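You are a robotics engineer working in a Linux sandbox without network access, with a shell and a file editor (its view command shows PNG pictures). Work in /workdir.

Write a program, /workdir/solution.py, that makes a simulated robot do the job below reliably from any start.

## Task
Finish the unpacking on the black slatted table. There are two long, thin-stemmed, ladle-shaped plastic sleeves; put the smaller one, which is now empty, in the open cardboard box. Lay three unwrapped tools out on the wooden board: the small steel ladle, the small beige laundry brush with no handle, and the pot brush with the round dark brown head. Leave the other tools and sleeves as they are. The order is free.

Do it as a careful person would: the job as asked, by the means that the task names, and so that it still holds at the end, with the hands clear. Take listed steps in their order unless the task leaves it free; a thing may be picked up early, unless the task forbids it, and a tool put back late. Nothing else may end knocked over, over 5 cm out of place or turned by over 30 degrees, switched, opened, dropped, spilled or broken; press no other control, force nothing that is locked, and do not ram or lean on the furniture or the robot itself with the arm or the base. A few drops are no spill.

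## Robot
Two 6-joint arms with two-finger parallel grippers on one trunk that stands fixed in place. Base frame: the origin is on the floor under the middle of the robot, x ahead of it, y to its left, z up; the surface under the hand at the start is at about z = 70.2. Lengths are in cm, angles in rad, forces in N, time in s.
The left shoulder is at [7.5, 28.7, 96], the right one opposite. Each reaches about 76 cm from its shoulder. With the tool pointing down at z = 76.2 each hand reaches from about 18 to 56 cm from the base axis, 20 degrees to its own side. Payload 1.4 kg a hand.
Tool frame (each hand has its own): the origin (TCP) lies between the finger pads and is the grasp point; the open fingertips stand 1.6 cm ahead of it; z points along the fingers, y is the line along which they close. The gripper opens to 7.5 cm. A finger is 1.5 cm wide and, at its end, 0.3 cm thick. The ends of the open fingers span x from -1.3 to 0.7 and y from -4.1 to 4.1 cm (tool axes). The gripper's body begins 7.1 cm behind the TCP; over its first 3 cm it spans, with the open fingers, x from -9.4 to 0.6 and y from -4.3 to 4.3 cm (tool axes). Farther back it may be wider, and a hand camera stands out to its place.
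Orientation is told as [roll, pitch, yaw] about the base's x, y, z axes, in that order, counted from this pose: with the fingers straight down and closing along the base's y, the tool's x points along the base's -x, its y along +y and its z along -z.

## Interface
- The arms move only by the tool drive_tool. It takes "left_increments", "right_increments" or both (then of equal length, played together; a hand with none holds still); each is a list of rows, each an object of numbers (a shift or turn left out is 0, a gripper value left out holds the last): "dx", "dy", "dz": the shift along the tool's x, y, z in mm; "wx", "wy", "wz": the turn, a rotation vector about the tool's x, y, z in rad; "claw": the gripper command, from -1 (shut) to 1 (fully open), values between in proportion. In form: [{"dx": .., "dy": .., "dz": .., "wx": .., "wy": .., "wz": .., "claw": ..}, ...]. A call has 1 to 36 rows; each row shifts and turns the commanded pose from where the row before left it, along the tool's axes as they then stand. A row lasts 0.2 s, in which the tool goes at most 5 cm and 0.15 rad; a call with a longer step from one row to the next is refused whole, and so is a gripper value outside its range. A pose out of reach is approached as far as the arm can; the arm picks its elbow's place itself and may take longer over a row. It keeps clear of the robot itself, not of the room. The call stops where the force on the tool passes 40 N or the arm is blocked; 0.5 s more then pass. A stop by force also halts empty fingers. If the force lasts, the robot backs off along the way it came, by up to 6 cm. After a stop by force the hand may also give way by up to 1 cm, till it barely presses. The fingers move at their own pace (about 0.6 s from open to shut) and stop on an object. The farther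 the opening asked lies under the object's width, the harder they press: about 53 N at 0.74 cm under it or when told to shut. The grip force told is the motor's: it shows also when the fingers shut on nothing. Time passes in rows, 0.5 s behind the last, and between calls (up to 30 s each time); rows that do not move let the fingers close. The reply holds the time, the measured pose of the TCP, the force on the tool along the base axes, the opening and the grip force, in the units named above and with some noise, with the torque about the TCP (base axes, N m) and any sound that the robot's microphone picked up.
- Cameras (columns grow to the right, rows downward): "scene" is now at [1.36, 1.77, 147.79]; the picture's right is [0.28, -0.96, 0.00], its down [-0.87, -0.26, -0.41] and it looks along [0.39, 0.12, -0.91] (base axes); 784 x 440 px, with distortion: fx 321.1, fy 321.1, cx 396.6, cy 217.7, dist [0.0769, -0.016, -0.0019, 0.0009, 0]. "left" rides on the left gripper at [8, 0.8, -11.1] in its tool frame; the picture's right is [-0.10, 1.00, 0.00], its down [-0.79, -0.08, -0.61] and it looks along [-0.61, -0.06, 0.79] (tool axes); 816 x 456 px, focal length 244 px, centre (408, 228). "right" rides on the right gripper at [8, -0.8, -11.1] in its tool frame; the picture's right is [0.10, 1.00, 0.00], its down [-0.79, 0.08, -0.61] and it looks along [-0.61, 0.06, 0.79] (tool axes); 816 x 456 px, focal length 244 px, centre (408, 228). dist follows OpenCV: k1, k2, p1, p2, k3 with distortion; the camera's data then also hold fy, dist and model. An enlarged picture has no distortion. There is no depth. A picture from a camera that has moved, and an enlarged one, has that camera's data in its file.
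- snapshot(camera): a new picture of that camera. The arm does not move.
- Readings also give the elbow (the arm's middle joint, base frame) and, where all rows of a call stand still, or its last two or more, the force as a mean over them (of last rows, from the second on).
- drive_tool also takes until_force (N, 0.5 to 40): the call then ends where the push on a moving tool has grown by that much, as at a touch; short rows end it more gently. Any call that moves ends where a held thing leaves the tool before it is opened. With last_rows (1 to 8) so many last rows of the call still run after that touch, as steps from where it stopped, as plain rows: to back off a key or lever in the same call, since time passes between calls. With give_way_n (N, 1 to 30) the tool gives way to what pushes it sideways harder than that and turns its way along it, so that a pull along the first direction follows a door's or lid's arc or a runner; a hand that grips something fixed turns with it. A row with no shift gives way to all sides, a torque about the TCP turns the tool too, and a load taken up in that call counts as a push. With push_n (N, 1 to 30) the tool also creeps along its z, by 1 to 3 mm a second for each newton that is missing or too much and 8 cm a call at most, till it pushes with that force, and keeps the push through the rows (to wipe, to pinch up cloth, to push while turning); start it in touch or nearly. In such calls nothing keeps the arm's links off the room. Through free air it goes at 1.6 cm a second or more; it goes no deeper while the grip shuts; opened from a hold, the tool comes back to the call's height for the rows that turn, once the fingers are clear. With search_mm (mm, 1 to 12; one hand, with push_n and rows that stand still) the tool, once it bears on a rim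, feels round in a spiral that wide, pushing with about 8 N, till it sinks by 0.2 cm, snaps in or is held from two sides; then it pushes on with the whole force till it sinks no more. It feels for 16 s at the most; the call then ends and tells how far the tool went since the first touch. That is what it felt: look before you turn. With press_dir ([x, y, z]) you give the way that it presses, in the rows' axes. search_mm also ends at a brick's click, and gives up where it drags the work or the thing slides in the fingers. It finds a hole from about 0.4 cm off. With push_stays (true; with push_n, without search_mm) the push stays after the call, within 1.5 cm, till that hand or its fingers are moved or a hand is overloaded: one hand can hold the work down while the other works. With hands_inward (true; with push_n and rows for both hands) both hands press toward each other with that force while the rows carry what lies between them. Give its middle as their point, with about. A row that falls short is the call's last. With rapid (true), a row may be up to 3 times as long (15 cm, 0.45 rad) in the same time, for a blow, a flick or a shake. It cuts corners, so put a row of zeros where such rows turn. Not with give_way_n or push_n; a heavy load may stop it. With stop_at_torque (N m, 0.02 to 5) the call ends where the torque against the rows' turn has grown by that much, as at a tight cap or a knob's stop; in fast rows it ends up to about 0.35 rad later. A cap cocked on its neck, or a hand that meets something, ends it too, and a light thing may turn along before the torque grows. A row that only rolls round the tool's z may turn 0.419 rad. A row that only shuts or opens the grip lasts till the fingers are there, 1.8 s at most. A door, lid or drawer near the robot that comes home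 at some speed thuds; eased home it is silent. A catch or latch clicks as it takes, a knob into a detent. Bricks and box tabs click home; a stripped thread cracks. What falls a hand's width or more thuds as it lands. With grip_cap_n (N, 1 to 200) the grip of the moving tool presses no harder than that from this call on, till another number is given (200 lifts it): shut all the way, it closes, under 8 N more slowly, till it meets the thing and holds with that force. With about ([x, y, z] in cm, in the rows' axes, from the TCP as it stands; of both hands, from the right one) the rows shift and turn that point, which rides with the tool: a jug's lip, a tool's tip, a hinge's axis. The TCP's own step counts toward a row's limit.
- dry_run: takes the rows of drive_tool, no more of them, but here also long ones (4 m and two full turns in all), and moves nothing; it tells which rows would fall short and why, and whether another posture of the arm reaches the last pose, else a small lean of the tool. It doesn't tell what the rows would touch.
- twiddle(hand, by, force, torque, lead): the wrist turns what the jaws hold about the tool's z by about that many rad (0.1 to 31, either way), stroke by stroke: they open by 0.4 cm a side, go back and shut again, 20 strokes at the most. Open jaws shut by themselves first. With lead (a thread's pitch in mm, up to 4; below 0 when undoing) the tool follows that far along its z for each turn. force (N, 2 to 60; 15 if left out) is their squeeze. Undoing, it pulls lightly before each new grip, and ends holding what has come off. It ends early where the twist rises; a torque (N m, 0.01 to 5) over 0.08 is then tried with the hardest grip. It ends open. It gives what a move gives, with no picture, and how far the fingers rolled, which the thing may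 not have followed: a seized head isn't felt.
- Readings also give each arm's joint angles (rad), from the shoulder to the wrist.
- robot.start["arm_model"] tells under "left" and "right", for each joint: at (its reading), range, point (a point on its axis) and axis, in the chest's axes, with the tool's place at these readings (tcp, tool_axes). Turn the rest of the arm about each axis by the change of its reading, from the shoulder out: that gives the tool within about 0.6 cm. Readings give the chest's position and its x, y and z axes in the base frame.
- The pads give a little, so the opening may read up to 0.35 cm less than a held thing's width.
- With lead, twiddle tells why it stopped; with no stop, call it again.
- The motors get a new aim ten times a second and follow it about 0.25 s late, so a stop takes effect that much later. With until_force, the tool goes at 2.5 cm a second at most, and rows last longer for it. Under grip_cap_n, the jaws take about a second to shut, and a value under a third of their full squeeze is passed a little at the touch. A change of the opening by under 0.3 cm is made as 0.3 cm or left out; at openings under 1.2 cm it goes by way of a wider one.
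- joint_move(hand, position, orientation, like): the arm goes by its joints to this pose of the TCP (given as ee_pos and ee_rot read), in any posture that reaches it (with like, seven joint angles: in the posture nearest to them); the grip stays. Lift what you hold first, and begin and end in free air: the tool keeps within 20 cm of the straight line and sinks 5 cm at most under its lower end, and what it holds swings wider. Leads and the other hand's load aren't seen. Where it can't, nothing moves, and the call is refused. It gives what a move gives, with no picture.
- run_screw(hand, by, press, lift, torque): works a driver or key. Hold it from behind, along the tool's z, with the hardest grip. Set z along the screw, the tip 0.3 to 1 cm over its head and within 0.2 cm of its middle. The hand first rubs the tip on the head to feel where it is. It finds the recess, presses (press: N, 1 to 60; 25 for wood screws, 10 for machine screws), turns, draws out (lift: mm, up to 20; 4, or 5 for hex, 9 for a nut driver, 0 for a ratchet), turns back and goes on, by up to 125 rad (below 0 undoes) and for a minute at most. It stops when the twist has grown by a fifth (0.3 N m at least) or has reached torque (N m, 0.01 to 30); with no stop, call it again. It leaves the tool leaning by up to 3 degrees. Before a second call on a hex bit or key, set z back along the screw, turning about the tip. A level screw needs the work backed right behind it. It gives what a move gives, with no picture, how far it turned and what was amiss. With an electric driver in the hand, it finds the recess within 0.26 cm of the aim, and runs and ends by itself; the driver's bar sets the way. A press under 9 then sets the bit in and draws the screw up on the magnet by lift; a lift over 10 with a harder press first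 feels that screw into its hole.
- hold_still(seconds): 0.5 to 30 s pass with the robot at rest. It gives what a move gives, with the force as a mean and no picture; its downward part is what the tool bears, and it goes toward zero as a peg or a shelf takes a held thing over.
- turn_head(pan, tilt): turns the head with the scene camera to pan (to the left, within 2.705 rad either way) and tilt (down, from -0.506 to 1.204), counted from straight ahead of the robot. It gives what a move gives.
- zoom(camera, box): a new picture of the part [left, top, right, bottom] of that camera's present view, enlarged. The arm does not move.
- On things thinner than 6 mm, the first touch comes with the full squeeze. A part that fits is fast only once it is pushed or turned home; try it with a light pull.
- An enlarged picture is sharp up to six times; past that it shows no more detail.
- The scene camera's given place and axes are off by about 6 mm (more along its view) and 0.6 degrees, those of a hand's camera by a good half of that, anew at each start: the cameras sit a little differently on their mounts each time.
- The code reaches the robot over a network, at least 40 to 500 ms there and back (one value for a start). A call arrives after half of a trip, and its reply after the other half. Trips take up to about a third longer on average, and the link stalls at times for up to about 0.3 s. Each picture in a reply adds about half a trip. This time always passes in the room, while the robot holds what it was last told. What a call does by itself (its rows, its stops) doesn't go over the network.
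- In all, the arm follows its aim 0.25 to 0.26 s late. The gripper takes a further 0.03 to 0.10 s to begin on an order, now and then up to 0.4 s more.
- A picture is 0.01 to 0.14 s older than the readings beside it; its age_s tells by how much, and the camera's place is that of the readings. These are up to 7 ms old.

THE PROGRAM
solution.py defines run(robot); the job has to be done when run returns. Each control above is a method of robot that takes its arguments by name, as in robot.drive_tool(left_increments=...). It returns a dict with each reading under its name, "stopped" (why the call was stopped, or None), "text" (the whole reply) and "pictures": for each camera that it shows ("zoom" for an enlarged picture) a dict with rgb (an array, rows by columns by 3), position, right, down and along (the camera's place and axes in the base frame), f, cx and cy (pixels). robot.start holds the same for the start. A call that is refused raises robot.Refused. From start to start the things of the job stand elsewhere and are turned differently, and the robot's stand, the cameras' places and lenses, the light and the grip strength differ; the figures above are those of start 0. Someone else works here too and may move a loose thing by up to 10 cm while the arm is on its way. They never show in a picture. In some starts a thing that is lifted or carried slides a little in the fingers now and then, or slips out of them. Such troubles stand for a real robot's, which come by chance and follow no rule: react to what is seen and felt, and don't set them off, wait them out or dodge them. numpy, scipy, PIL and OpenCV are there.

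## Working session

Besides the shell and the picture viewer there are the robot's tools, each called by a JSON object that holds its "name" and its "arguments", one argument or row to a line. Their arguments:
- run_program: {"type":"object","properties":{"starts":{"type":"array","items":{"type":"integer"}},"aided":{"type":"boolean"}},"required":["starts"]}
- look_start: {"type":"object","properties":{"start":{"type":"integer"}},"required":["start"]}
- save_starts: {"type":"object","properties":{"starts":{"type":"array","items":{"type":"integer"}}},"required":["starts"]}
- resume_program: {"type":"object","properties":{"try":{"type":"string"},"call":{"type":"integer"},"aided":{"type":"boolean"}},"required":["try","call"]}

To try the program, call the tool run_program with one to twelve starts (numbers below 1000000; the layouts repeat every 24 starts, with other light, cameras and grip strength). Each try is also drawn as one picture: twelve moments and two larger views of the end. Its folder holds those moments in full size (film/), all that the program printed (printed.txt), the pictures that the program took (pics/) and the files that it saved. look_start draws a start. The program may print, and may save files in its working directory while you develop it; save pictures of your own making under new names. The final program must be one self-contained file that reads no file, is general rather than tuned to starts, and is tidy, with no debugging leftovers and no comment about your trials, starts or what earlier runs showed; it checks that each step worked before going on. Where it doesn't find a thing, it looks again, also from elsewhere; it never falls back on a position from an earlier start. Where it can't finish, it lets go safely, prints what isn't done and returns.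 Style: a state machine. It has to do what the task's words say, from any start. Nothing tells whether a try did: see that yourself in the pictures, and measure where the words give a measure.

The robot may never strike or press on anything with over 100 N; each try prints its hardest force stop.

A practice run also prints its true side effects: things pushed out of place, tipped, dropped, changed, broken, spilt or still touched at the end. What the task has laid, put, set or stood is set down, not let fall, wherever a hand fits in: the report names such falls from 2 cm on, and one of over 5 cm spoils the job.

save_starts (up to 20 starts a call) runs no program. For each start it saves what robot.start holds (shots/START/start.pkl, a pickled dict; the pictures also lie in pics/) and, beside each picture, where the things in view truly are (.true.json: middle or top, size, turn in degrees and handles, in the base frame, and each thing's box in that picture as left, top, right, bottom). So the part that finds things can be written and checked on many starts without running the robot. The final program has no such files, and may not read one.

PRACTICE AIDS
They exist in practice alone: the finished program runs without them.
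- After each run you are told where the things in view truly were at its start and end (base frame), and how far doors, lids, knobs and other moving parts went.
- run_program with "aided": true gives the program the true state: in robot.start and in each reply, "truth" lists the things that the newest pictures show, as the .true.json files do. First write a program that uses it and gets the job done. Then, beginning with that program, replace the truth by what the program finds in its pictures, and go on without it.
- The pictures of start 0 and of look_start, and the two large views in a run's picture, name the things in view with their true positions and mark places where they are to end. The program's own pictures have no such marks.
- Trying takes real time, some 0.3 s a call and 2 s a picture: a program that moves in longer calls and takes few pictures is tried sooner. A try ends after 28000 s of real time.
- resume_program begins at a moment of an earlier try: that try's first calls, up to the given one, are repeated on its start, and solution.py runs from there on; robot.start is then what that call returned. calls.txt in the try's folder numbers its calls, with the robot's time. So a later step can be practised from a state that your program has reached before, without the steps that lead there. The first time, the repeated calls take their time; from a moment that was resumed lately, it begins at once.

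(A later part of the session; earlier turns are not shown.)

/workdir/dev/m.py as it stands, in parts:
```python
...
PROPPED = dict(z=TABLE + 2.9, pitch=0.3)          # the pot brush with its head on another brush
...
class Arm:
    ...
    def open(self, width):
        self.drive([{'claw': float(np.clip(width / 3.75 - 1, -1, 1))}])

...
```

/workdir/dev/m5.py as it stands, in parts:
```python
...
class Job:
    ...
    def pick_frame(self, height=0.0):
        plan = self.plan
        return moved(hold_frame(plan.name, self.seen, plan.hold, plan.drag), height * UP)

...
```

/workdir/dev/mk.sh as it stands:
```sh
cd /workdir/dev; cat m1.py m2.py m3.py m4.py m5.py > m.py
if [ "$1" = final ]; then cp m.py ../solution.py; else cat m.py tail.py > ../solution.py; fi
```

View /workdir/pics/a.png

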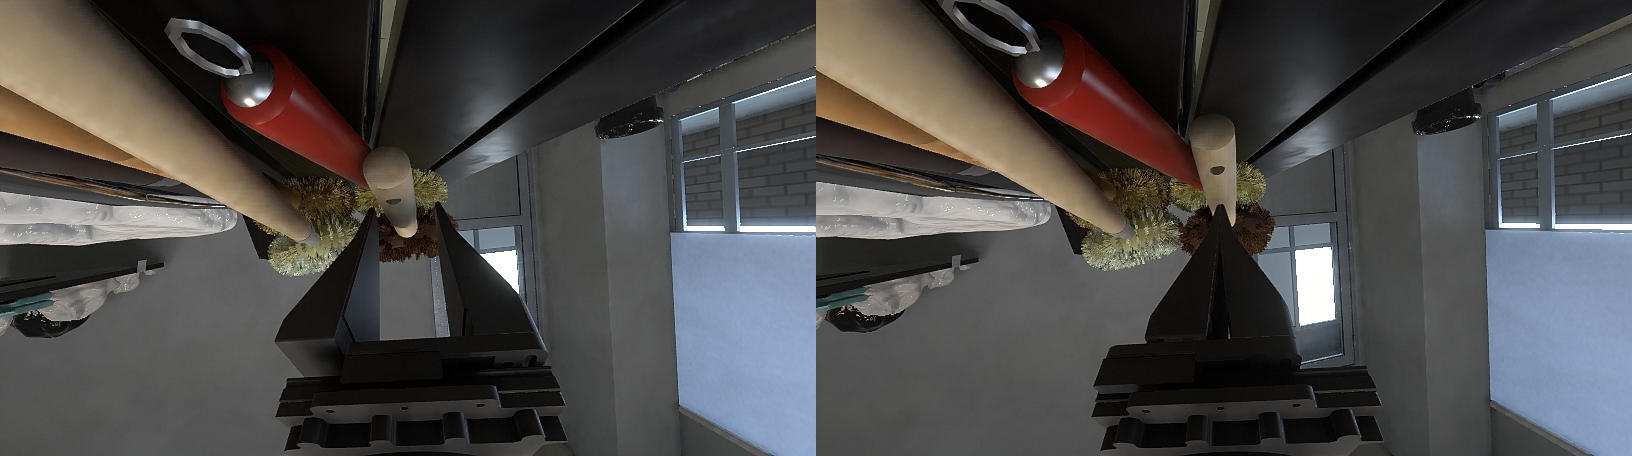

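```bash
cd /workdir/runs; for f in 0[5-8]*/log.txt; do awk -v f=${f%/*} '/plan pot brush/ {p=$0; sub(/.*merit/,"",p); sub(/->.*/,"",p); on=1} /plan (sleeve|ladle|laundry)/ {on=0} on && /fit#/ {fit=$0; sub(/.*fit#[0-9]+/,"",fit)} on && /settle/ {s=$0; sub(/.*settle/,"",s); sub(/rot.*/,"",s); sub(/off tool-xy\/z/,"",s)} on && /  shut [0-9]/ { n=split(fit,a," "); if (a[4]+0>71.5) print substr(f,1,12), p, fit, s, $NF; on=0}' $f; done | sort -k7,7n | cut -c1-170 | tail -50; grep -n "propped" ../dev/e2*.py ../dev/e1*.py 2>/dev/null | cut -c1-200 | head
```

```text
055_start25  0.80 place -3.5 head 180 lean -20    [9.9 -50.0 150.0 73.7 22.0] err [-0.5 -1.1 -1.0]  [13.5 -52.0 74.4]  [0.11 -0.13 0.16]  0.0
055_start49  0.87 place -3.5 head 180 lean -20    [9.9 -49.9 149.8 73.4 21.5] err [-0.5 -1.0 -1.2]  [13.4 -51.9 74.1]  [-0.04 -0.03 0.01]  1.86
055_start73  0.56 place -6.2 head 0 lean 50    [77.0 -43.7 -33.1 72.4 -0.0] err [0.4 -0.8 -3.1]  [71.8 -40.3 74.6]  [0.16 0.05 0.18]  1.86
055_start73  0.87 place -3.5 head 180 lean -20    [9.7 -49.7 150.2 73.6 21.7] err [-0.7 -0.8 -0.8]  [13.2 -51.7 74.3]  [-0.04 0.06 -0.09]  1.86
055_start97  0.56 place -6.2 head 0 lean 50    [77.8 -43.5 -28.1 72.4 -0.0] err [0.4 -0.9 -2.1]  [72.3 -40.5 74.6]  [0.19 0.03 0.04]  1.87
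055_start97  0.92 place -3.5 head 180 lean -20    [9.4 -49.7 150.1 73.7 21.8] err [-1.0 -0.8 -0.9]  [12.9 -51.7 74.4]  [0.17 -0.15 -0.01]  1.84
056_start25  0.42 place -4.8 head 0 lean 46   [73.4 -42.9 -28.1 72.4 -0.0] err [0.7 -1.2 -1.1]  [69.2 -40.7 74.6]  [-0.20 -0.06 -0.47]  1.86
056_start25  0.79 place -3.5 head 180 lean -20   [10.0 -49.9 149.7 73.1 17.2] err [-0.4 -1.1 -1.3]  [13.5 -52.0 74.2]  [-0.01 0.00 -0.12]  1.84
056_start49  0.79 place -3.5 head 180 lean -20   [9.9 -50.0 149.8 73.1 17.2] err [-0.5 -1.1 -1.2]  [13.3 -52.0 74.2]  [-0.03 0.04 -0.09]  1.83
056_start73  0.86 place -3.5 head 180 lean -20   [9.9 -49.8 149.5 73.1 17.2] err [-0.5 -0.9 -1.5]  [13.4 -51.8 74.2]  [0.15 -0.08 0.10]  1.83
056_start97  0.86 place -3.5 head 180 lean -20   [9.7 -49.8 149.8 73.1 17.2] err [-0.7 -0.9 -1.2]  [13.1 -51.8 74.2]  [0.07 -0.04 0.05]  1.86
058_start78  1.47 place -3.5 head 0 lean 46   [72.4 21.7 16.8 73.3 15.8] err [-0.7 -0.5 0.8]  [68.6 20.6 74.5]  [-0.06 0.05 -0.18]  1.86
058_start79  1.46 place -3.5 head 0 lean 46   [72.1 21.8 16.9 73.1 15.9] err [-1.1 -0.4 0.9]  [68.3 20.6 74.3]  [0.15 -0.13 0.10]  1.85
058_start82  1.48 place -3.5 head 0 lean 41   [72.6 31.9 17.3 73.6 14.9] err [-0.5 -0.3 1.3]  [68.9 30.8 74.8]  [0.11 -0.03 -0.05]  1.86
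058_start86  1.47 place -3.5 head 0 lean 41   [72.9 31.8 16.2 73.9 11.9] err [-0.2 -0.4 0.2]  [69.2 30.7 75.3]  [-0.08 0.05 0.20]  1.84
066_start78  1.48 place -3.5 head 0 lean 46   [72.5 21.7 16.7 73.2 16.0] err [-0.6 -0.6 0.7]  [68.7 20.5 74.4]  [0.08 -0.09 0.15]  1.84
066_start79  1.46 place -3.5 head 0 lean 46   [71.6 21.8 16.9 73.1 17.5] err [-1.5 -0.5 0.9]  [67.8 20.6 74.2]  [0.02 0.02 -0.04]  1.85
066_start82  1.48 place -3.5 head 0 lean 41   [72.7 31.9 17.2 73.5 15.2] err [-0.5 -0.3 1.2]  [68.9 30.8 74.8]  [0.10 -0.08 0.09]  1.86
066_start86  1.36 place -3.5 head 0 lean 41   [73.7 32.2 16.6 74.0 16.4] err [0.5 -0.1 0.6]  [69.8 31.0 75.1]  [-0.11 -0.11 0.17]  1.84
066_start89  1.46 place -3.5 head 0 lean 46   [73.0 21.6 15.8 73.1 14.6] err [-0.1 -0.7 -0.2]  [69.2 20.5 74.3]  [0.01 -0.05 0.01]  1.85
066_start90  0.20 place -3.5 head 0 lean 54   [77.0 26.8 19.2 73.8 14.2] err [-1.1 -0.4 3.2]  [73.3 25.5 75.1]  [0.07 -0.04 -0.11]  1.82
066_start90  0.31 place -3.5 head 0 lean 10   [44.7 -21.4 -17.5 72.4 0.1] err [-0.1 0.1 1.5]  [41.4 -20.3 74.6]  [-0.08 -0.15 -0.18]  1.84
066_start91  1.47 place -3.5 head 0 lean 46   [73.0 22.9 17.5 73.9 16.5] err [-0.1 0.7 1.5]  [69.2 21.7 75.0]  [-0.04 0.03 -0.15]  1.86
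066_start92  1.16 place -3.5 head 0 lean 54   [76.9 27.1 16.5 73.0 16.1] err [-1.2 -0.2 0.5]  [73.1 25.9 74.1]  [0.16 0.00 0.11]  1.84
066_start93  0.70 place -3.5 head 0 lean 46   [72.9 22.1 13.8 72.3 15.5] err [-0.3 -0.1 -2.2]  [69.1 21.2 73.5]  [0.04 -0.01 -0.10]  1.85
066_start94  0.31 place -4.8 head 0 lean 54   [76.5 26.6 16.9 73.6 17.9] err [-1.7 -0.6 0.9]  [71.5 25.1 74.2]  [0.10 -0.04 0.18]  1.84
066_start95  -0.15 place -4.8 head 0 lean 35   [72.1 33.3 16.8 72.9 16.1] err [-1.1 1.1 0.8]  [67.1 31.8 73.7]  [0.00 -0.12 0.20]  0.03
066_start95  -0.17 place -4.8 head 0 lean 41   [72.8 32.1 16.2 72.2 22.0] err [-0.6 -0.1 0.2]  [67.8 30.7 72.5]  [0.30 -0.05 0.33]  1.84
066_start96  1.00 place -4.8 head 0 lean 54   [76.8 25.6 15.4 72.3 15.8] err [-1.4 -1.6 -0.6]  [71.8 24.3 73.1]  [0.11 -0.12 0.15]  1.87
075_start133  0.98 place -3.5 head 0 lean 41   [72.4 26.7 14.7 73.0 14.5]   [68.6 25.7 74.2]  [-0.19 0.13 -0.48]  1.85
075_start134  1.18 place -3.5 head 0 lean 41   [71.8 31.8 14.6 74.1 15.5]   [68.0 30.8 75.3]  [0.04 0.09 -0.12]  0.0
075_start134  1.46 place -3.5 head 0 lean 46   [72.4 32.5 9.7 74.0 21.8]   [68.4 31.8 74.8]  [0.07 -0.08 0.21]  1.82
075_start135  1.47 place -3.5 head 0 lean 46   [72.4 22.1 17.8 74.2 18.2]   [68.5 20.9 75.2]  [0.06 0.11 0.17]  1.84
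075_start137  1.43 place -3.5 head 0 lean 46   [72.6 21.5 15.3 72.9 15.9]   [68.8 20.4 74.1]  [-0.13 -0.07 -0.05]  1.86
075_start138  -0.15 place -4.8 head 0 lean 54   [77.7 26.7 17.6 73.4 15.0]   [72.7 25.1 74.3]  [-0.02 -0.06 -0.04]  1.87
075_start138  0.31 place -6.2 head 0 lean 0   [43.6 -22.3 -22.5 72.4 0.0]   [37.9 -19.9 74.6]  [0.03 -0.02 0.01]  1.89
075_start139  1.47 place -3.5 head 0 lean 46   [72.8 22.6 17.1 73.8 16.6]   [69.0 21.4 74.9]  [0.04 -0.00 -0.03]  1.83
075_start140  0.83 place -4.8 head 0 lean 54   [77.6 27.2 16.4 73.1 16.2]   [72.5 25.8 73.9]  [0.06 -0.09 0.21]  1.84
075_start141  0.64 place -3.5 head 0 lean 46   [72.9 21.6 13.7 72.0 15.8]   [69.1 20.7 73.2]  [0.02 -0.23 0.05]  1.85
075_start142  0.22 place -4.8 head 0 lean 54   [77.4 26.8 17.1 73.7 16.3]   [72.5 25.3 74.4]  [0.13 -0.11 -0.02]  1.87
075_start143  0.10 place -3.5 head 0 lean 46   [72.5 31.5 14.4 72.1 13.8]   [68.7 30.5 73.4]  [0.01 -0.05 -0.10]  1.85
075_start144  1.10 place -4.8 head 0 lean 54   [77.5 26.2 16.0 73.1 14.7]   [72.5 24.7 74.0]  [-0.04 -0.10 -0.15]  1.85
075_start145  -0.35 place -6.2 head 0 lean 50   [79.0 -42.5 -23.6 72.5 0.0]   [73.3 -40.0 74.7]  [-0.08 0.05 -0.21]  1.87
076_start121  0.87 place -3.5 head 180 lean -20   [9.8 -49.8 150.7 73.1 17.2] err [-0.5 -0.9 -0.3]  [13.3 -51.8 74.2]  [0.00 0.03 -0.01]  1.86
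076_start145  0.77 place -3.5 head 180 lean -20   [9.8 -49.4 149.1 73.1 17.2] err [-0.6 -0.6 -1.9]  [13.2 -51.5 74.2]  [0.20 -0.01 -0.02]  1.83
076_start169  0.67 place -3.5 head 180 lean -20   [9.9 -49.3 149.7 73.1 17.2] err [-0.5 -0.5 -1.3]  [13.4 -51.3 74.2]  [0.11 -0.05 0.18]  1.88
076_start193  0.83 place -3.5 head 180 lean -20   [9.6 -49.8 149.4 73.1 17.2] err [-0.7 -0.9 -1.6]  [13.1 -51.8 74.2]  [0.08 -0.12 -0.03]  1.83
079_start161  1.46 place -3.5 head 0 lean 46   [72.9 21.6 16.0 72.9 14.5] err [-0.2 -0.6 -0.0]  [69.1 20.5 74.2]  [0.07 -0.14 0.16]  1.84
083_start161  1.04 place -3.5 head 0 lean 46   [72.9 21.7 16.1 72.9 14.6] err [-0.2 -0.6 0.1]  [69.1 20.6 74.2]  [-0.25 0.06 -0.32]  1.87
084_start161  1.46 place -3.5 head 0 lean 46   [72.8 21.5 15.7 72.9 14.2] err [-0.3 -0.8 -0.3]  [69.0 20.4 74.2]  [-0.01 -0.13 0.10]  1.84
../dev/e2.py:49:sub('m4.py',"[PROPPED] * (name == 'pot brush'):","[PROPPED] * self.may_be_propped(name):")
../dev/e2.py:50:sub('m4.py',"[guess._replace(**PROPPED)] * (name == 'pot brush' and not guess.pitch)","[guess._replace(**PROPPED)] * (self.may_be_propped(name) and not guess.pitch)")
../dev/e2.py:51:sub('m4.py',"""    def restings(self""","""    def may_be_propped(self, name):
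../dev/e21.py:67:''','''        propped = self.world.poses[name].pitch
../dev/e21.py:68:        goal = self.pick_frame(0.0 if propped else -0.4 * min(self.misses[name], 2))
../dev/e21.py:71:sub('m5.py',"if off[2] < -0.5 and self.world.poses[name].pitch:","if off[2] < -0.5 and propped:")
```

```bash
cd /workdir/dev && for i in 1 2 3 4 5; do cp m$i.py bak85_m$i.py; done && cat > e28.py <<'EOF'
def sub(f,a,b):
    s=open(f).read(); assert s.count(a)==1,(f,a,s.count(a)); open(f,'w').write(s.replace(a,b))
sub('m5.py','''        goal = self.pick_frame(0.0 if propped else -0.4 * min(self.misses[name], 2))
''','''        deepest = np.clip(self.seen.z - PROPPED['z'], 0, 0.8) if propped else 0.8
        goal = self.pick_frame(-min(0.4 * self.misses[name], deepest))
''')
EOF
python e28.py && sh mk.sh
```

```text
(no output)
```

{"name": "run_program", "arguments": {
  "starts": [186,134],
  "aided": true
}}

```text
start 186: the program ran to its end; ended at 369 s after 200 calls; force stops 0; side effects: none; picture: runs/088_start186/film.png
truly, at the start (base frame, cm): sauce ladle sleeve middle [59.9, -3.5, 70.9]; dispatch carton middle [31.9, 15.1, 76.7], turned -82.0 degrees; sauce ladle middle [46.6, -13.8, 70.8], turned -172.0 degrees; wooden board middle [40.0, -28.0, 71.3], turned 0.0 degrees; laundry brush middle [64.2, -22.3, 71.4], turned -95.0 degrees; coir pot brush middle [77.7, 27.1, 74.6], turned 16.0 degrees; paper cup middle [55.5, -40.0, 75.8], turned -90.0 degrees
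truly, at the end (base frame, cm): sauce ladle sleeve middle [31.8, 18.0, 71.8]; dispatch carton middle [31.9, 15.1, 76.7], turned -82.0 degrees; sauce ladle middle [38.9, -32.2, 73.0], turned 173.0 degrees; wooden board middle [40.0, -28.0, 71.3], turned 0.0 degrees; laundry brush middle [37.2, -26.8, 73.6], turned 162.0 degrees; coir pot brush middle [44.6, -22.5, 74.0], turned -15.0 degrees
Done: the sleeve is in the box, the tools on the board.

start 134: the program ran to its end; ended at 425 s after 234 calls; force stops 0; side effects: none; picture: runs/088_start134/film.png
truly, at the start (base frame, cm): sauce ladle sleeve middle [54.9, 1.5, 70.9]; dispatch carton middle [33.1, 18.9, 76.7], turned -2.0 degrees; sauce ladle middle [28.1, -4.6, 70.8], turned 149.0 degrees; wooden board middle [35.0, -23.0, 71.3], turned 0.0 degrees; laundry brush middle [62.5, -21.0, 71.4], turned -68.0 degrees; coir pot brush middle [72.7, 32.1, 74.6], turned 16.0 degrees; paper cup middle [50.5, -35.0, 75.8], turned -90.0 degrees; oil dish middle [63.5, -36.5, 72.5], turned -90.0 degrees; burnt milk pan middle [57.0, -60.0, 75.1], turned -80.0 degrees
truly, at the end (base frame, cm): sauce ladle sleeve middle [34.0, 19.1, 71.8]; dispatch carton middle [33.1, 18.9, 76.7], turned -2.0 degrees; sauce ladle middle [34.8, -18.7, 73.0], turned -173.0 degrees; wooden board middle [35.0, -23.0, 71.3], turned 0.0 degrees; laundry brush middle [34.2, -23.8, 73.6], turned -12.0 degrees; coir pot brush middle [38.4, -28.5, 74.0], turned 14.0 degrees
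Interrupted in try_lift: stopped in row 3 (left hand): the held thing left the tool; the commanded pose is now the measured one
Interrupted in grasp: the fingers closed to 0.0 cm on the pot brush
Done: the sleeve is in the box, the tools on the board.
```

```bash
cd /workdir && cp dev/final85.py solution.py; for s in 186 134; do grep "  head \[" runs/088_start$s/log.txt; sed -n '/plan pot brush/,$p' runs/088_start$s/log.txt | grep "plan\|fit#\|shut\|PRINT\|SHIFT\|settle\|GRASP\|swing" | cut -c1-170 | head -60; done
```

```text
 16  35.5   head [0.0 -0.1 0.1] [0.01 -0.21 0.10] left[0.07 0.01 -0.56][-2.1 2.6 -2.7]0.29 right[-0.13 0.03 -0.13][-1.9 -0.5 -2.0]0.02 boarderr [-0.2 1.0 0.4] boxerr [0.1 1.3 0.5]
136 254.2   plan pot brush  left merit -0.04 place -3.5 head 0 lean 54 -> [42.8 -22.2 -14.0 72.4] cpu 0.4
139 266.7     settle [74.0 27.3 80.2] off tool-xy/z [0.05 0.01 -0.10] rot [-0.0 0.1 -0.2] lag [0.3 -0.0 1.0]
140 266.7   fit#54 [75.9 26.7 18.8 73.9 16.7] err [-2.3 -0.5 2.8]
143 271.2     settle [72.1 25.4 78.4] off tool-xy/z [0.06 -0.03 0.13] rot [-0.1 -0.4 -0.2] lag [-0.4 0.1 -1.5]
144 271.2   fit#55 [76.5 26.8 18.5 74.0 14.7] err [-1.7 -0.5 2.5]
147 275.1     settle [72.7 25.5 78.7] off tool-xy/z [-0.07 -0.04 -0.13] rot [-0.1 0.5 0.3] lag [0.2 -0.2 0.8]
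147 275.1 GRASP
149 277.8     settle [72.7 25.5 75.3] off tool-xy/z [-0.15 0.02 0.09] rot [-0.1 0.5 0.3] lag [-0.0 -0.1 0.6]
150 279.5     shut 1.81
153 294.7   swing#56 [0.0 -3.5] true tilt 18
156 302.3     settle [39.5 -21.4 77.6] off tool-xy/z [-0.04 -0.02 -0.72] rot [-0.1 0.0 -0.1] lag [-0.1 0.1 -0.3]
160 306.7     settle [39.5 -21.4 75.3] off tool-xy/z [0.29 -0.29 0.79] rot [0.4 -0.9 -0.2] lag [0.7 -1.4 2.2]
171 323.4   plan pot brush  right merit 0.06 place -3.5 head 0 lean 20 -> [42.8 -22.2 -14.0 72.4] cpu 1.5
174 334.1     settle [41.4 -19.8 80.6] off tool-xy/z [0.00 -0.07 -0.02] rot [-0.2 0.1 0.2] lag [0.2 -0.1 0.5]
175 334.1   fit#66 [43.8 -21.3 -16.2 72.4 -0.0] err [-1.2 0.5 1.8]
177 337.1     settle [40.4 -20.3 78.0] off tool-xy/z [-0.01 -0.01 -0.09] rot [0.2 -0.0 -0.3] lag [0.2 0.1 0.5]
178 337.1   fit#67 [43.5 -21.4 -16.7 72.4 -0.1] err [-1.5 0.4 1.3]
181 340.1     settle [40.2 -20.4 78.0] off tool-xy/z [-0.01 -0.04 0.03] rot [0.0 -0.0 0.2] lag [-0.3 -0.1 -0.2]
181 340.1 GRASP
184 344.1     settle [40.2 -20.4 74.6] off tool-xy/z [-0.01 -0.05 -0.05] rot [-0.1 -0.4 0.2] lag [0.3 -0.0 0.6]
185 345.9     shut 1.87
187 350.4   swing#68 [0.0 -3.5] true tilt 1
190 357.8     settle [39.4 -21.3 76.5] off tool-xy/z [-0.18 -0.18 -0.17] rot [-0.0 0.2 -0.1] lag [-0.2 -0.1 0.2]
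191 359.2     settle [39.4 -21.3 74.2] off tool-xy/z [0.07 0.08 0.13] rot [-0.0 -0.1 -0.1] lag [-0.1 -0.0 0.3]
200 368.0 PRINT Done: the sleeve is in the box, the tools on the board.
 18  36.7   head [0.1 0.4 0.1] [-0.63 0.39 0.14] left[-0.05 -0.04 -0.43][2.2 0.4 -0.3]0.15 right[0.27 0.10 -0.83][1.0 0.4 -1.5]0.02 boarderr [-0.2 -0.4 -1.2] boxerr [0.8 -0.4 -1.2]
145 256.7   plan pot brush  left merit 1.17 place -3.5 head 0 lean 41 -> [36.0 -7.0 0.0 70.2] cpu 3.4
148 272.0     settle [70.3 29.8 80.2] off tool-xy/z [0.00 0.17 0.02] rot [-0.1 0.0 0.0] lag [-0.1 0.2 1.0]
149 272.0   fit#55 [72.4 32.1 15.1 74.2 15.6] err [-0.8 -0.2 -0.9]
151 276.7     settle [68.5 31.0 78.8] off tool-xy/z [0.05 0.00 0.01] rot [0.0 -0.1 -0.1] lag [-0.4 -0.0 -0.9]
152 276.7   fit#56 [71.9 31.9 14.7 74.2 15.5] err [-1.3 -0.4 -1.3]
154 279.3     settle [68.0 30.9 78.8] off tool-xy/z [-0.06 0.08 -0.06] rot [-0.1 0.2 -0.1] lag [-0.5 0.2 -0.9]
154 279.3 GRASP
159 285.3     settle [68.0 30.9 75.4] off tool-xy/z [-0.09 0.07 -0.10] rot [0.0 0.4 0.2] lag [-0.2 0.2 0.6]
160 287.5     shut 0.0
160 287.5 PRINT Interrupted in grasp: the fingers closed to 0.0 cm on the pot brush
168 297.1   plan pot brush  left merit 1.25 place -3.5 head 0 lean 46 -> [38.0 -7.0 0.0 70.2] cpu 3.1
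171 311.9     settle [69.3 30.1 80.2] off tool-xy/z [0.05 -0.02 0.15] rot [0.1 -0.2 0.1] lag [0.1 0.3 1.2]
172 311.9   fit#64 [70.4 31.6 9.7 73.7 20.4] err [-1.9 -0.7 -1.3]
174 316.0     settle [66.5 31.0 77.9] off tool-xy/z [-0.04 0.11 -0.07] rot [-0.4 0.1 -0.3] lag [-0.5 0.1 -0.9]
175 316.0   fit#65 [70.8 32.1 10.1 73.7 19.5] err [-1.5 -0.3 -0.9]
178 319.4     settle [66.9 31.4 78.0] off tool-xy/z [0.38 -0.12 0.71] rot [0.1 -0.9 -0.0] lag [0.2 -0.0 1.1]
179 319.4   fit#66 [70.9 32.1 10.0 73.6 19.4] err [-1.5 -0.3 -1.0]
180 321.0     settle [66.9 31.4 77.9] off tool-xy/z [-0.02 0.01 0.01] rot [0.1 0.1 0.1] lag [0.2 0.0 1.1]
180 321.0 GRASP
184 326.5     settle [66.9 31.4 74.1] off tool-xy/z [0.17 -0.04 0.17] rot [0.0 -0.3 0.0] lag [0.2 0.3 1.2]
186 329.2     shut 1.85
189 345.1   swing#67 [0.0 -3.5] true tilt 2
191 351.9     settle [34.8 -7.0 74.6] off tool-xy/z [-0.09 0.18 -0.13] rot [0.0 -0.3 0.1] lag [-0.3 0.1 0.4]
195 356.3     settle [34.8 -7.0 72.3] off tool-xy/z [0.27 -0.36 0.91] rot [0.8 -0.7 -0.2] lag [0.6 -1.2 2.2]
204 369.5   plan pot brush  right merit 0.50 place -6.2 head 0 lean 0 -> [38.1 -28.6 12.8 72.4] cpu 1.1
207 381.4     settle [34.0 -5.7 78.4] off tool-xy/z [0.01 -0.01 0.02] rot [-0.2 0.1 0.0] lag [0.0 -0.2 0.2]
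208 381.4   fit#75 [39.5 -4.7 -2.5 70.2 0.0] err [-0.4 0.5 -1.5]
210 384.6     settle [33.3 -4.5 75.8] off tool-xy/z [-0.02 0.12 -0.06] rot [-0.1 -0.2 0.1] lag [0.3 0.4 0.4]
211 384.6   fit#76 [39.4 -4.7 -2.4 70.2 -0.0] err [-0.5 0.5 -1.4]
214 388.0     settle [33.2 -4.5 75.8] off tool-xy/z [-0.02 0.01 -0.14] rot [0.1 -0.0 -0.1] lag [-0.0 0.1 -0.0]
214 388.0 GRASP
217 393.2     settle [33.2 -4.5 72.0] off tool-xy/z [0.01 -0.06 -0.07] rot [-0.1 -0.0 0.0] lag [0.3 0.3 0.5]
218 395.1     shut 1.91
221 406.7   swing#77 [0.0 -6.2] true tilt 2
224 414.2     settle [32.1 -29.9 76.2] off tool-xy/z [-0.02 0.03 -0.14] rot [-0.0 0.3 0.1] lag [0.2 -0.1 -0.2]
225 415.7     settle [32.1 -29.9 73.9] off tool-xy/z [-0.08 0.02 0.16] rot [-0.1 0.1 0.0] lag [0.1 -0.1 0.0]
234 423.6 PRINT Done: the sleeve is in the box, the tools on the board.
```

```bash
cd /workdir; cmp solution.py dev/final85.py && echo same; wc solution.py; cat dev/mk.sh; for i in 1 2 3 4 5; do diff dev/bak85_m$i.py dev/m$i.py; done; ls | head -50
```

```text
same
 1745 10416 86892 solution.py
cd /workdir/dev; cat m1.py m2.py m3.py m4.py m5.py > m.py
if [ "$1" = final ]; then cp m.py ../solution.py; else cat m.py tail.py > ../solution.py; fi
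241c241,242
<         goal = self.pick_frame(0.0 if propped else -0.4 * min(self.misses[name], 2))
---
>         deepest = np.clip(self.seen.z - PROPPED['z'], 0, 0.8) if propped else 0.8
>         goal = self.pick_frame(-min(0.4 * self.misses[name], deepest))
dev
pics
runs
shots
solution.py
start0
tab.py
```

```bash
cd /workdir/dev; wc m?.py; grep -n "PROPPED" m?.py; sed -n 150,330p m5.py
```

```text
  203  1154  8344 m1.py
  324  2017 16393 m2.py
  301  1756 14663 m3.py
  456  3238 26086 m4.py
  462  2258 21474 m5.py
 1746 10423 86960 total
m1.py:182:PROPPED = dict(z=TABLE + 2.9, pitch=0.3)          # the pot brush with its head on another brush
m4.py:34:        return [PROPPED] if name == 'pot brush' and name not in self.laid else []
m5.py:241:        deepest = np.clip(self.seen.z - PROPPED['z'], 0, 0.8) if propped else 0.8
    def may_try(self, name):
        return name in self.world.poses and self.tries[name] < self.TRIES

    def adopt_plan(self, name, daring=0.0):
        ready = self.may_try(name) and not self.world.poses[name].roll
        plan = ready and Planner(self.world, self.arms, name, daring).plan()
        if plan:
            self.plan = plan
            self.tries[name] += 1
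        return plan

    def replan(self):
        """Find a place for what the hand holds: its goal if that can be reached, else bare table."""
        name, pose, _ = self.load
        self.tries[name] += 1
        if self.tries[name] > self.TRIES + 2:
            self.put_back()
            return self.survey
        holds = [(1, 0, self.plan.hold)]
        planners = (Planner(self.world, self.arms, name, daring) for daring in (0.0, 0.3))
        plans = (not self.swing and planner.pair_up(pose, holds, planner.targets) or planner.relay(pose, holds)
                 for planner in planners)
        self.plan = next(filter(None, plans), self.plan._replace(target=pose))
        return self.carry

    # -- moving one thing

    def pick_frame(self, height=0.0):
        plan = self.plan
        return moved(hold_frame(plan.name, self.seen, plan.hold, plan.drag), height * UP)

    def put_frame(self, height=0.0):
        _, pose, frame = self.load
        return moved(ride(frame, pose, self.plan.target), height * UP)

    def approach(self):
        self.seen = self.world.poses[self.plan.name]
        self.park(but=self.arm)
        self.arm.open(7.5)
        self.travel(self.arm, self.pick_frame(6.0))
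        return self.align

    def look_closely(self):
        """Find the thing in the hand's picture; the brushes are bulky enough to show their height too."""
        name, picture = self.plan.name, self.arm.picture()
        resting = self.world.poses[name]
        may_be_raised = name in self.world.fallen and not self.misses[name] and not self.world.lies_free(name)
        height_is_known = not may_be_raised and (name in self.world.laid or self.plan.hold.lean < 0.3)
        play = 0.04 if name == 'pot brush' and height_is_known else 0.8
        seen = name in GUISES and fit_in_space(picture, name, self.seen, play)
        if not seen:
            seen = resting = self.world.find([picture], name, lenience=0.12)
            if seen and name == 'laundry brush' and not seen.roll:    # too round from here to tell its turn
                seen = seen._replace(yaw=self.seen.yaw)
                seen = fit_in_space(picture, name, seen, play) or seen
            elif seen and name == 'pot brush':
                half_hidden = self.plan.hold.lean < 0.1 and seen.is_like(self.seen)    # behind the gripper
                seen = fit_in_space(picture, name, seen, play) or half_hidden and seen
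        if not seen:
            raise Interrupted('the hand does not see the %s' % name)
        end_on = name == 'pot brush' and height_is_known and self.plan.hold.lean > 0.6
        if end_on and seen.distance(self.seen) < 4:    # its distance shows poorly from here
            x, y, _ = seen.outward([-0.7 * self.seen.inward(seen.at)[0], 0, 0])
            seen = seen._replace(x=x, y=y)
        self.seen = seen
        self.world.poses[name] = seen._replace(z=resting.z, pitch=resting.pitch)

    def align(self):
        """Come down over the thing in steps, looking at it from the hand each time."""
        name, planned = self.plan.name, self.seen
        camera_height = (self.pick_frame()[1] @ CAMERA)[2]
        lowest = 3.4 if name in GUISES else max(3.4, 7 - camera_height)
        for step, height in enumerate((6.0, lowest, lowest, lowest)):
            expected = self.seen
            self.arm.settle(self.pick_frame(height), tries=3 if step else 1)
            self.look_closely()
            found = self.world.poses[name]
            if found.roll:
                return self.tip_over
            if found.distance(planned) > 4 or abs(wrap(found.yaw - planned.yaw)) > 0.4 or found.z != planned.z:
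                return self.approach if self.adopt_plan(name) else self.survey
            if self.arm.ease(self.pick_frame()) < -0.25 and self.adopt_plan(name):
                return self.approach
            if step and self.seen.distance(expected) < 0.6:
                break
        self.arm.settle(self.pick_frame(3.4))
        return self.drag if self.plan.drag else self.grasp

    def grasp(self):
        name, arm, grip = self.plan.name, self.arm, GRIPS[self.plan.name]
        propped = self.world.poses[name].pitch
        deepest = np.clip(self.seen.z - PROPPED['z'], 0, 0.8) if propped else 0.8
        goal = self.pick_frame(-min(0.4 * self.misses[name], deepest))
        arm.open(grip.opening)
        arm.settle(goal, tries=5, within=0.25)
        off = arm.frame[0] - goal[0]
        if off[2] > 1.1:
            raise Interrupted('the fingers did not get down round the %s' % name)
        if off[2] < -0.5 and propped:
            raise Interrupted('the fingers went down to what lies under the %s' % name)
        arm.relax()
        self.close_fingers()
        self.square_up()
        sideways = goal[1][:, 1]
        taken = self.seen._replace(z=self.world.poses[name].z)
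        self.load = name, taken, moved(goal, off - (off @ sideways) * sideways)
        arm.top_pace = LADEN_PACE
        return self.try_lift if name == 'sleeve' else self.carry

    def close_fingers(self):
        name, arm, grip = self.plan.name, self.arm, GRIPS[self.plan.name]
        if grip.force:
            arm.shut(grip.force)
        else:
            self.world.expect_crumpled_sleeve()
            arm.pinch(self.PINCH - 0.015 * min(self.misses[name], 2) + 0.02 * self.retakes)
        empty = arm.opening < grip.widths[0] or arm.squeeze < 0.45
        if empty and not self.retakes:
            self.misses[name] += 1
        if empty or arm.opening > grip.widths[1]:
            raise Interrupted('the fingers closed to %.1f cm on the %s' % (arm.opening, name))

    def try_lift(self):
        """Lift a little, to feel that the sleeve comes along freely."""
        self.arm.nudge(5 * UP)
        held_back = self.arm.frame[0][2] - self.load[2][0][2] < 2.0
        return self.retake if held_back else self.carry

    def square_up(self):
        """Note that the closing fingers have turned the thing square to them."""
        hold, gripped = squared(self.plan.hold), [self.plan.hold.place, 0, 0]
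        turned = self.seen._replace(yaw=self.seen.yaw + self.plan.hold.heading - hold.heading)
        x, y, _ = turned.at + self.seen.outward(gripped) - turned.outward(gripped)
        self.seen, self.plan = turned._replace(x=x, y=y), self.plan._replace(hold=hold)

    def drag(self):
        """Press lightly on the brush or hook it, and draw it over the table."""
        (_, name, hold, target, drag), arm = self.plan, self.arm
        start, end = self.pick_frame(), list(drag_frames(name, self.seen, target, hold, drag))[-1]
        arm.open(drag.opening)
        if drag.beyond:
            arm.settle(start, tries=4, within=0.25)
            arm.relax()
        else:
            arm.press_on(start)
        shift = (end[0] - start[0]) * [1, 1, 0]
        arm.nudge(shift * (1 + 1.0 / np.linalg.norm(shift)), start[1] @ turn_between(start[1], end[1]))
        arm.nudge(5 * UP - 0.7 * shift / np.linalg.norm(shift))
        self.world.poses[name] = target
        self.world.laid.add(name)
        return self.survey

    def tip_over(self):
        """Push the laundry brush flat where it has landed on its edge."""
        name = 'laundry brush'
        self.tries[name] += 1
        stroke = Planner(self.world, self.arms, name, 0.3).stroke(self.world.poses[name])
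        if not stroke:
            return self.choose
        _, arm, start, end = stroke
        self.park(but=arm)
        arm.open(STROKE_OPENING)
        self.travel(arm, moved(start, 3 * UP))
        arm.settle(start)
        arm.nudge(end[0] - start[0])
        arm.nudge(4 * UP)
        return self.survey

    def holding(self):
        low, high = GRIPS[self.load[0]].widths
        return self.arm.squeeze > 0.25 and 0.7 * low < self.arm.opening < high + 0.5

    def retake(self):
        """Put back what resists being lifted and close the fingers on it anew, the sleeve more lightly."""
        self.retakes += 1
        self.arm.settle(self.pick_frame(), tries=2, within=0.3)
        self.load, self.arm.top_pace = None, FREE_PACE
        if self.retakes > self.RETAKES:
            raise Interrupted('the %s does not come up' % self.plan.name)
        return self.grasp
```

```bash
cd /workdir/dev && sh mk.sh final && cp ../solution.py final89.py && cd .. && python -c "
import ast,sys
src=open('solution.py').read(); ast.parse(src)
import solution; print('ok', hasattr(solution,'run'))
" && grep -nE "truth|open\(['\"]|imwrite|\.save\(|pickle|TODO|debug" solution.py; grep -n "print(" solution.py
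```

```text
ok True
1319:                print('Interrupted in %s: %s' % (state.__name__, trouble))
1742:        print('Not done: %s.' % ', '.join(left) if left else 'Done: the sleeve is in the box, the tools on the board.')
```

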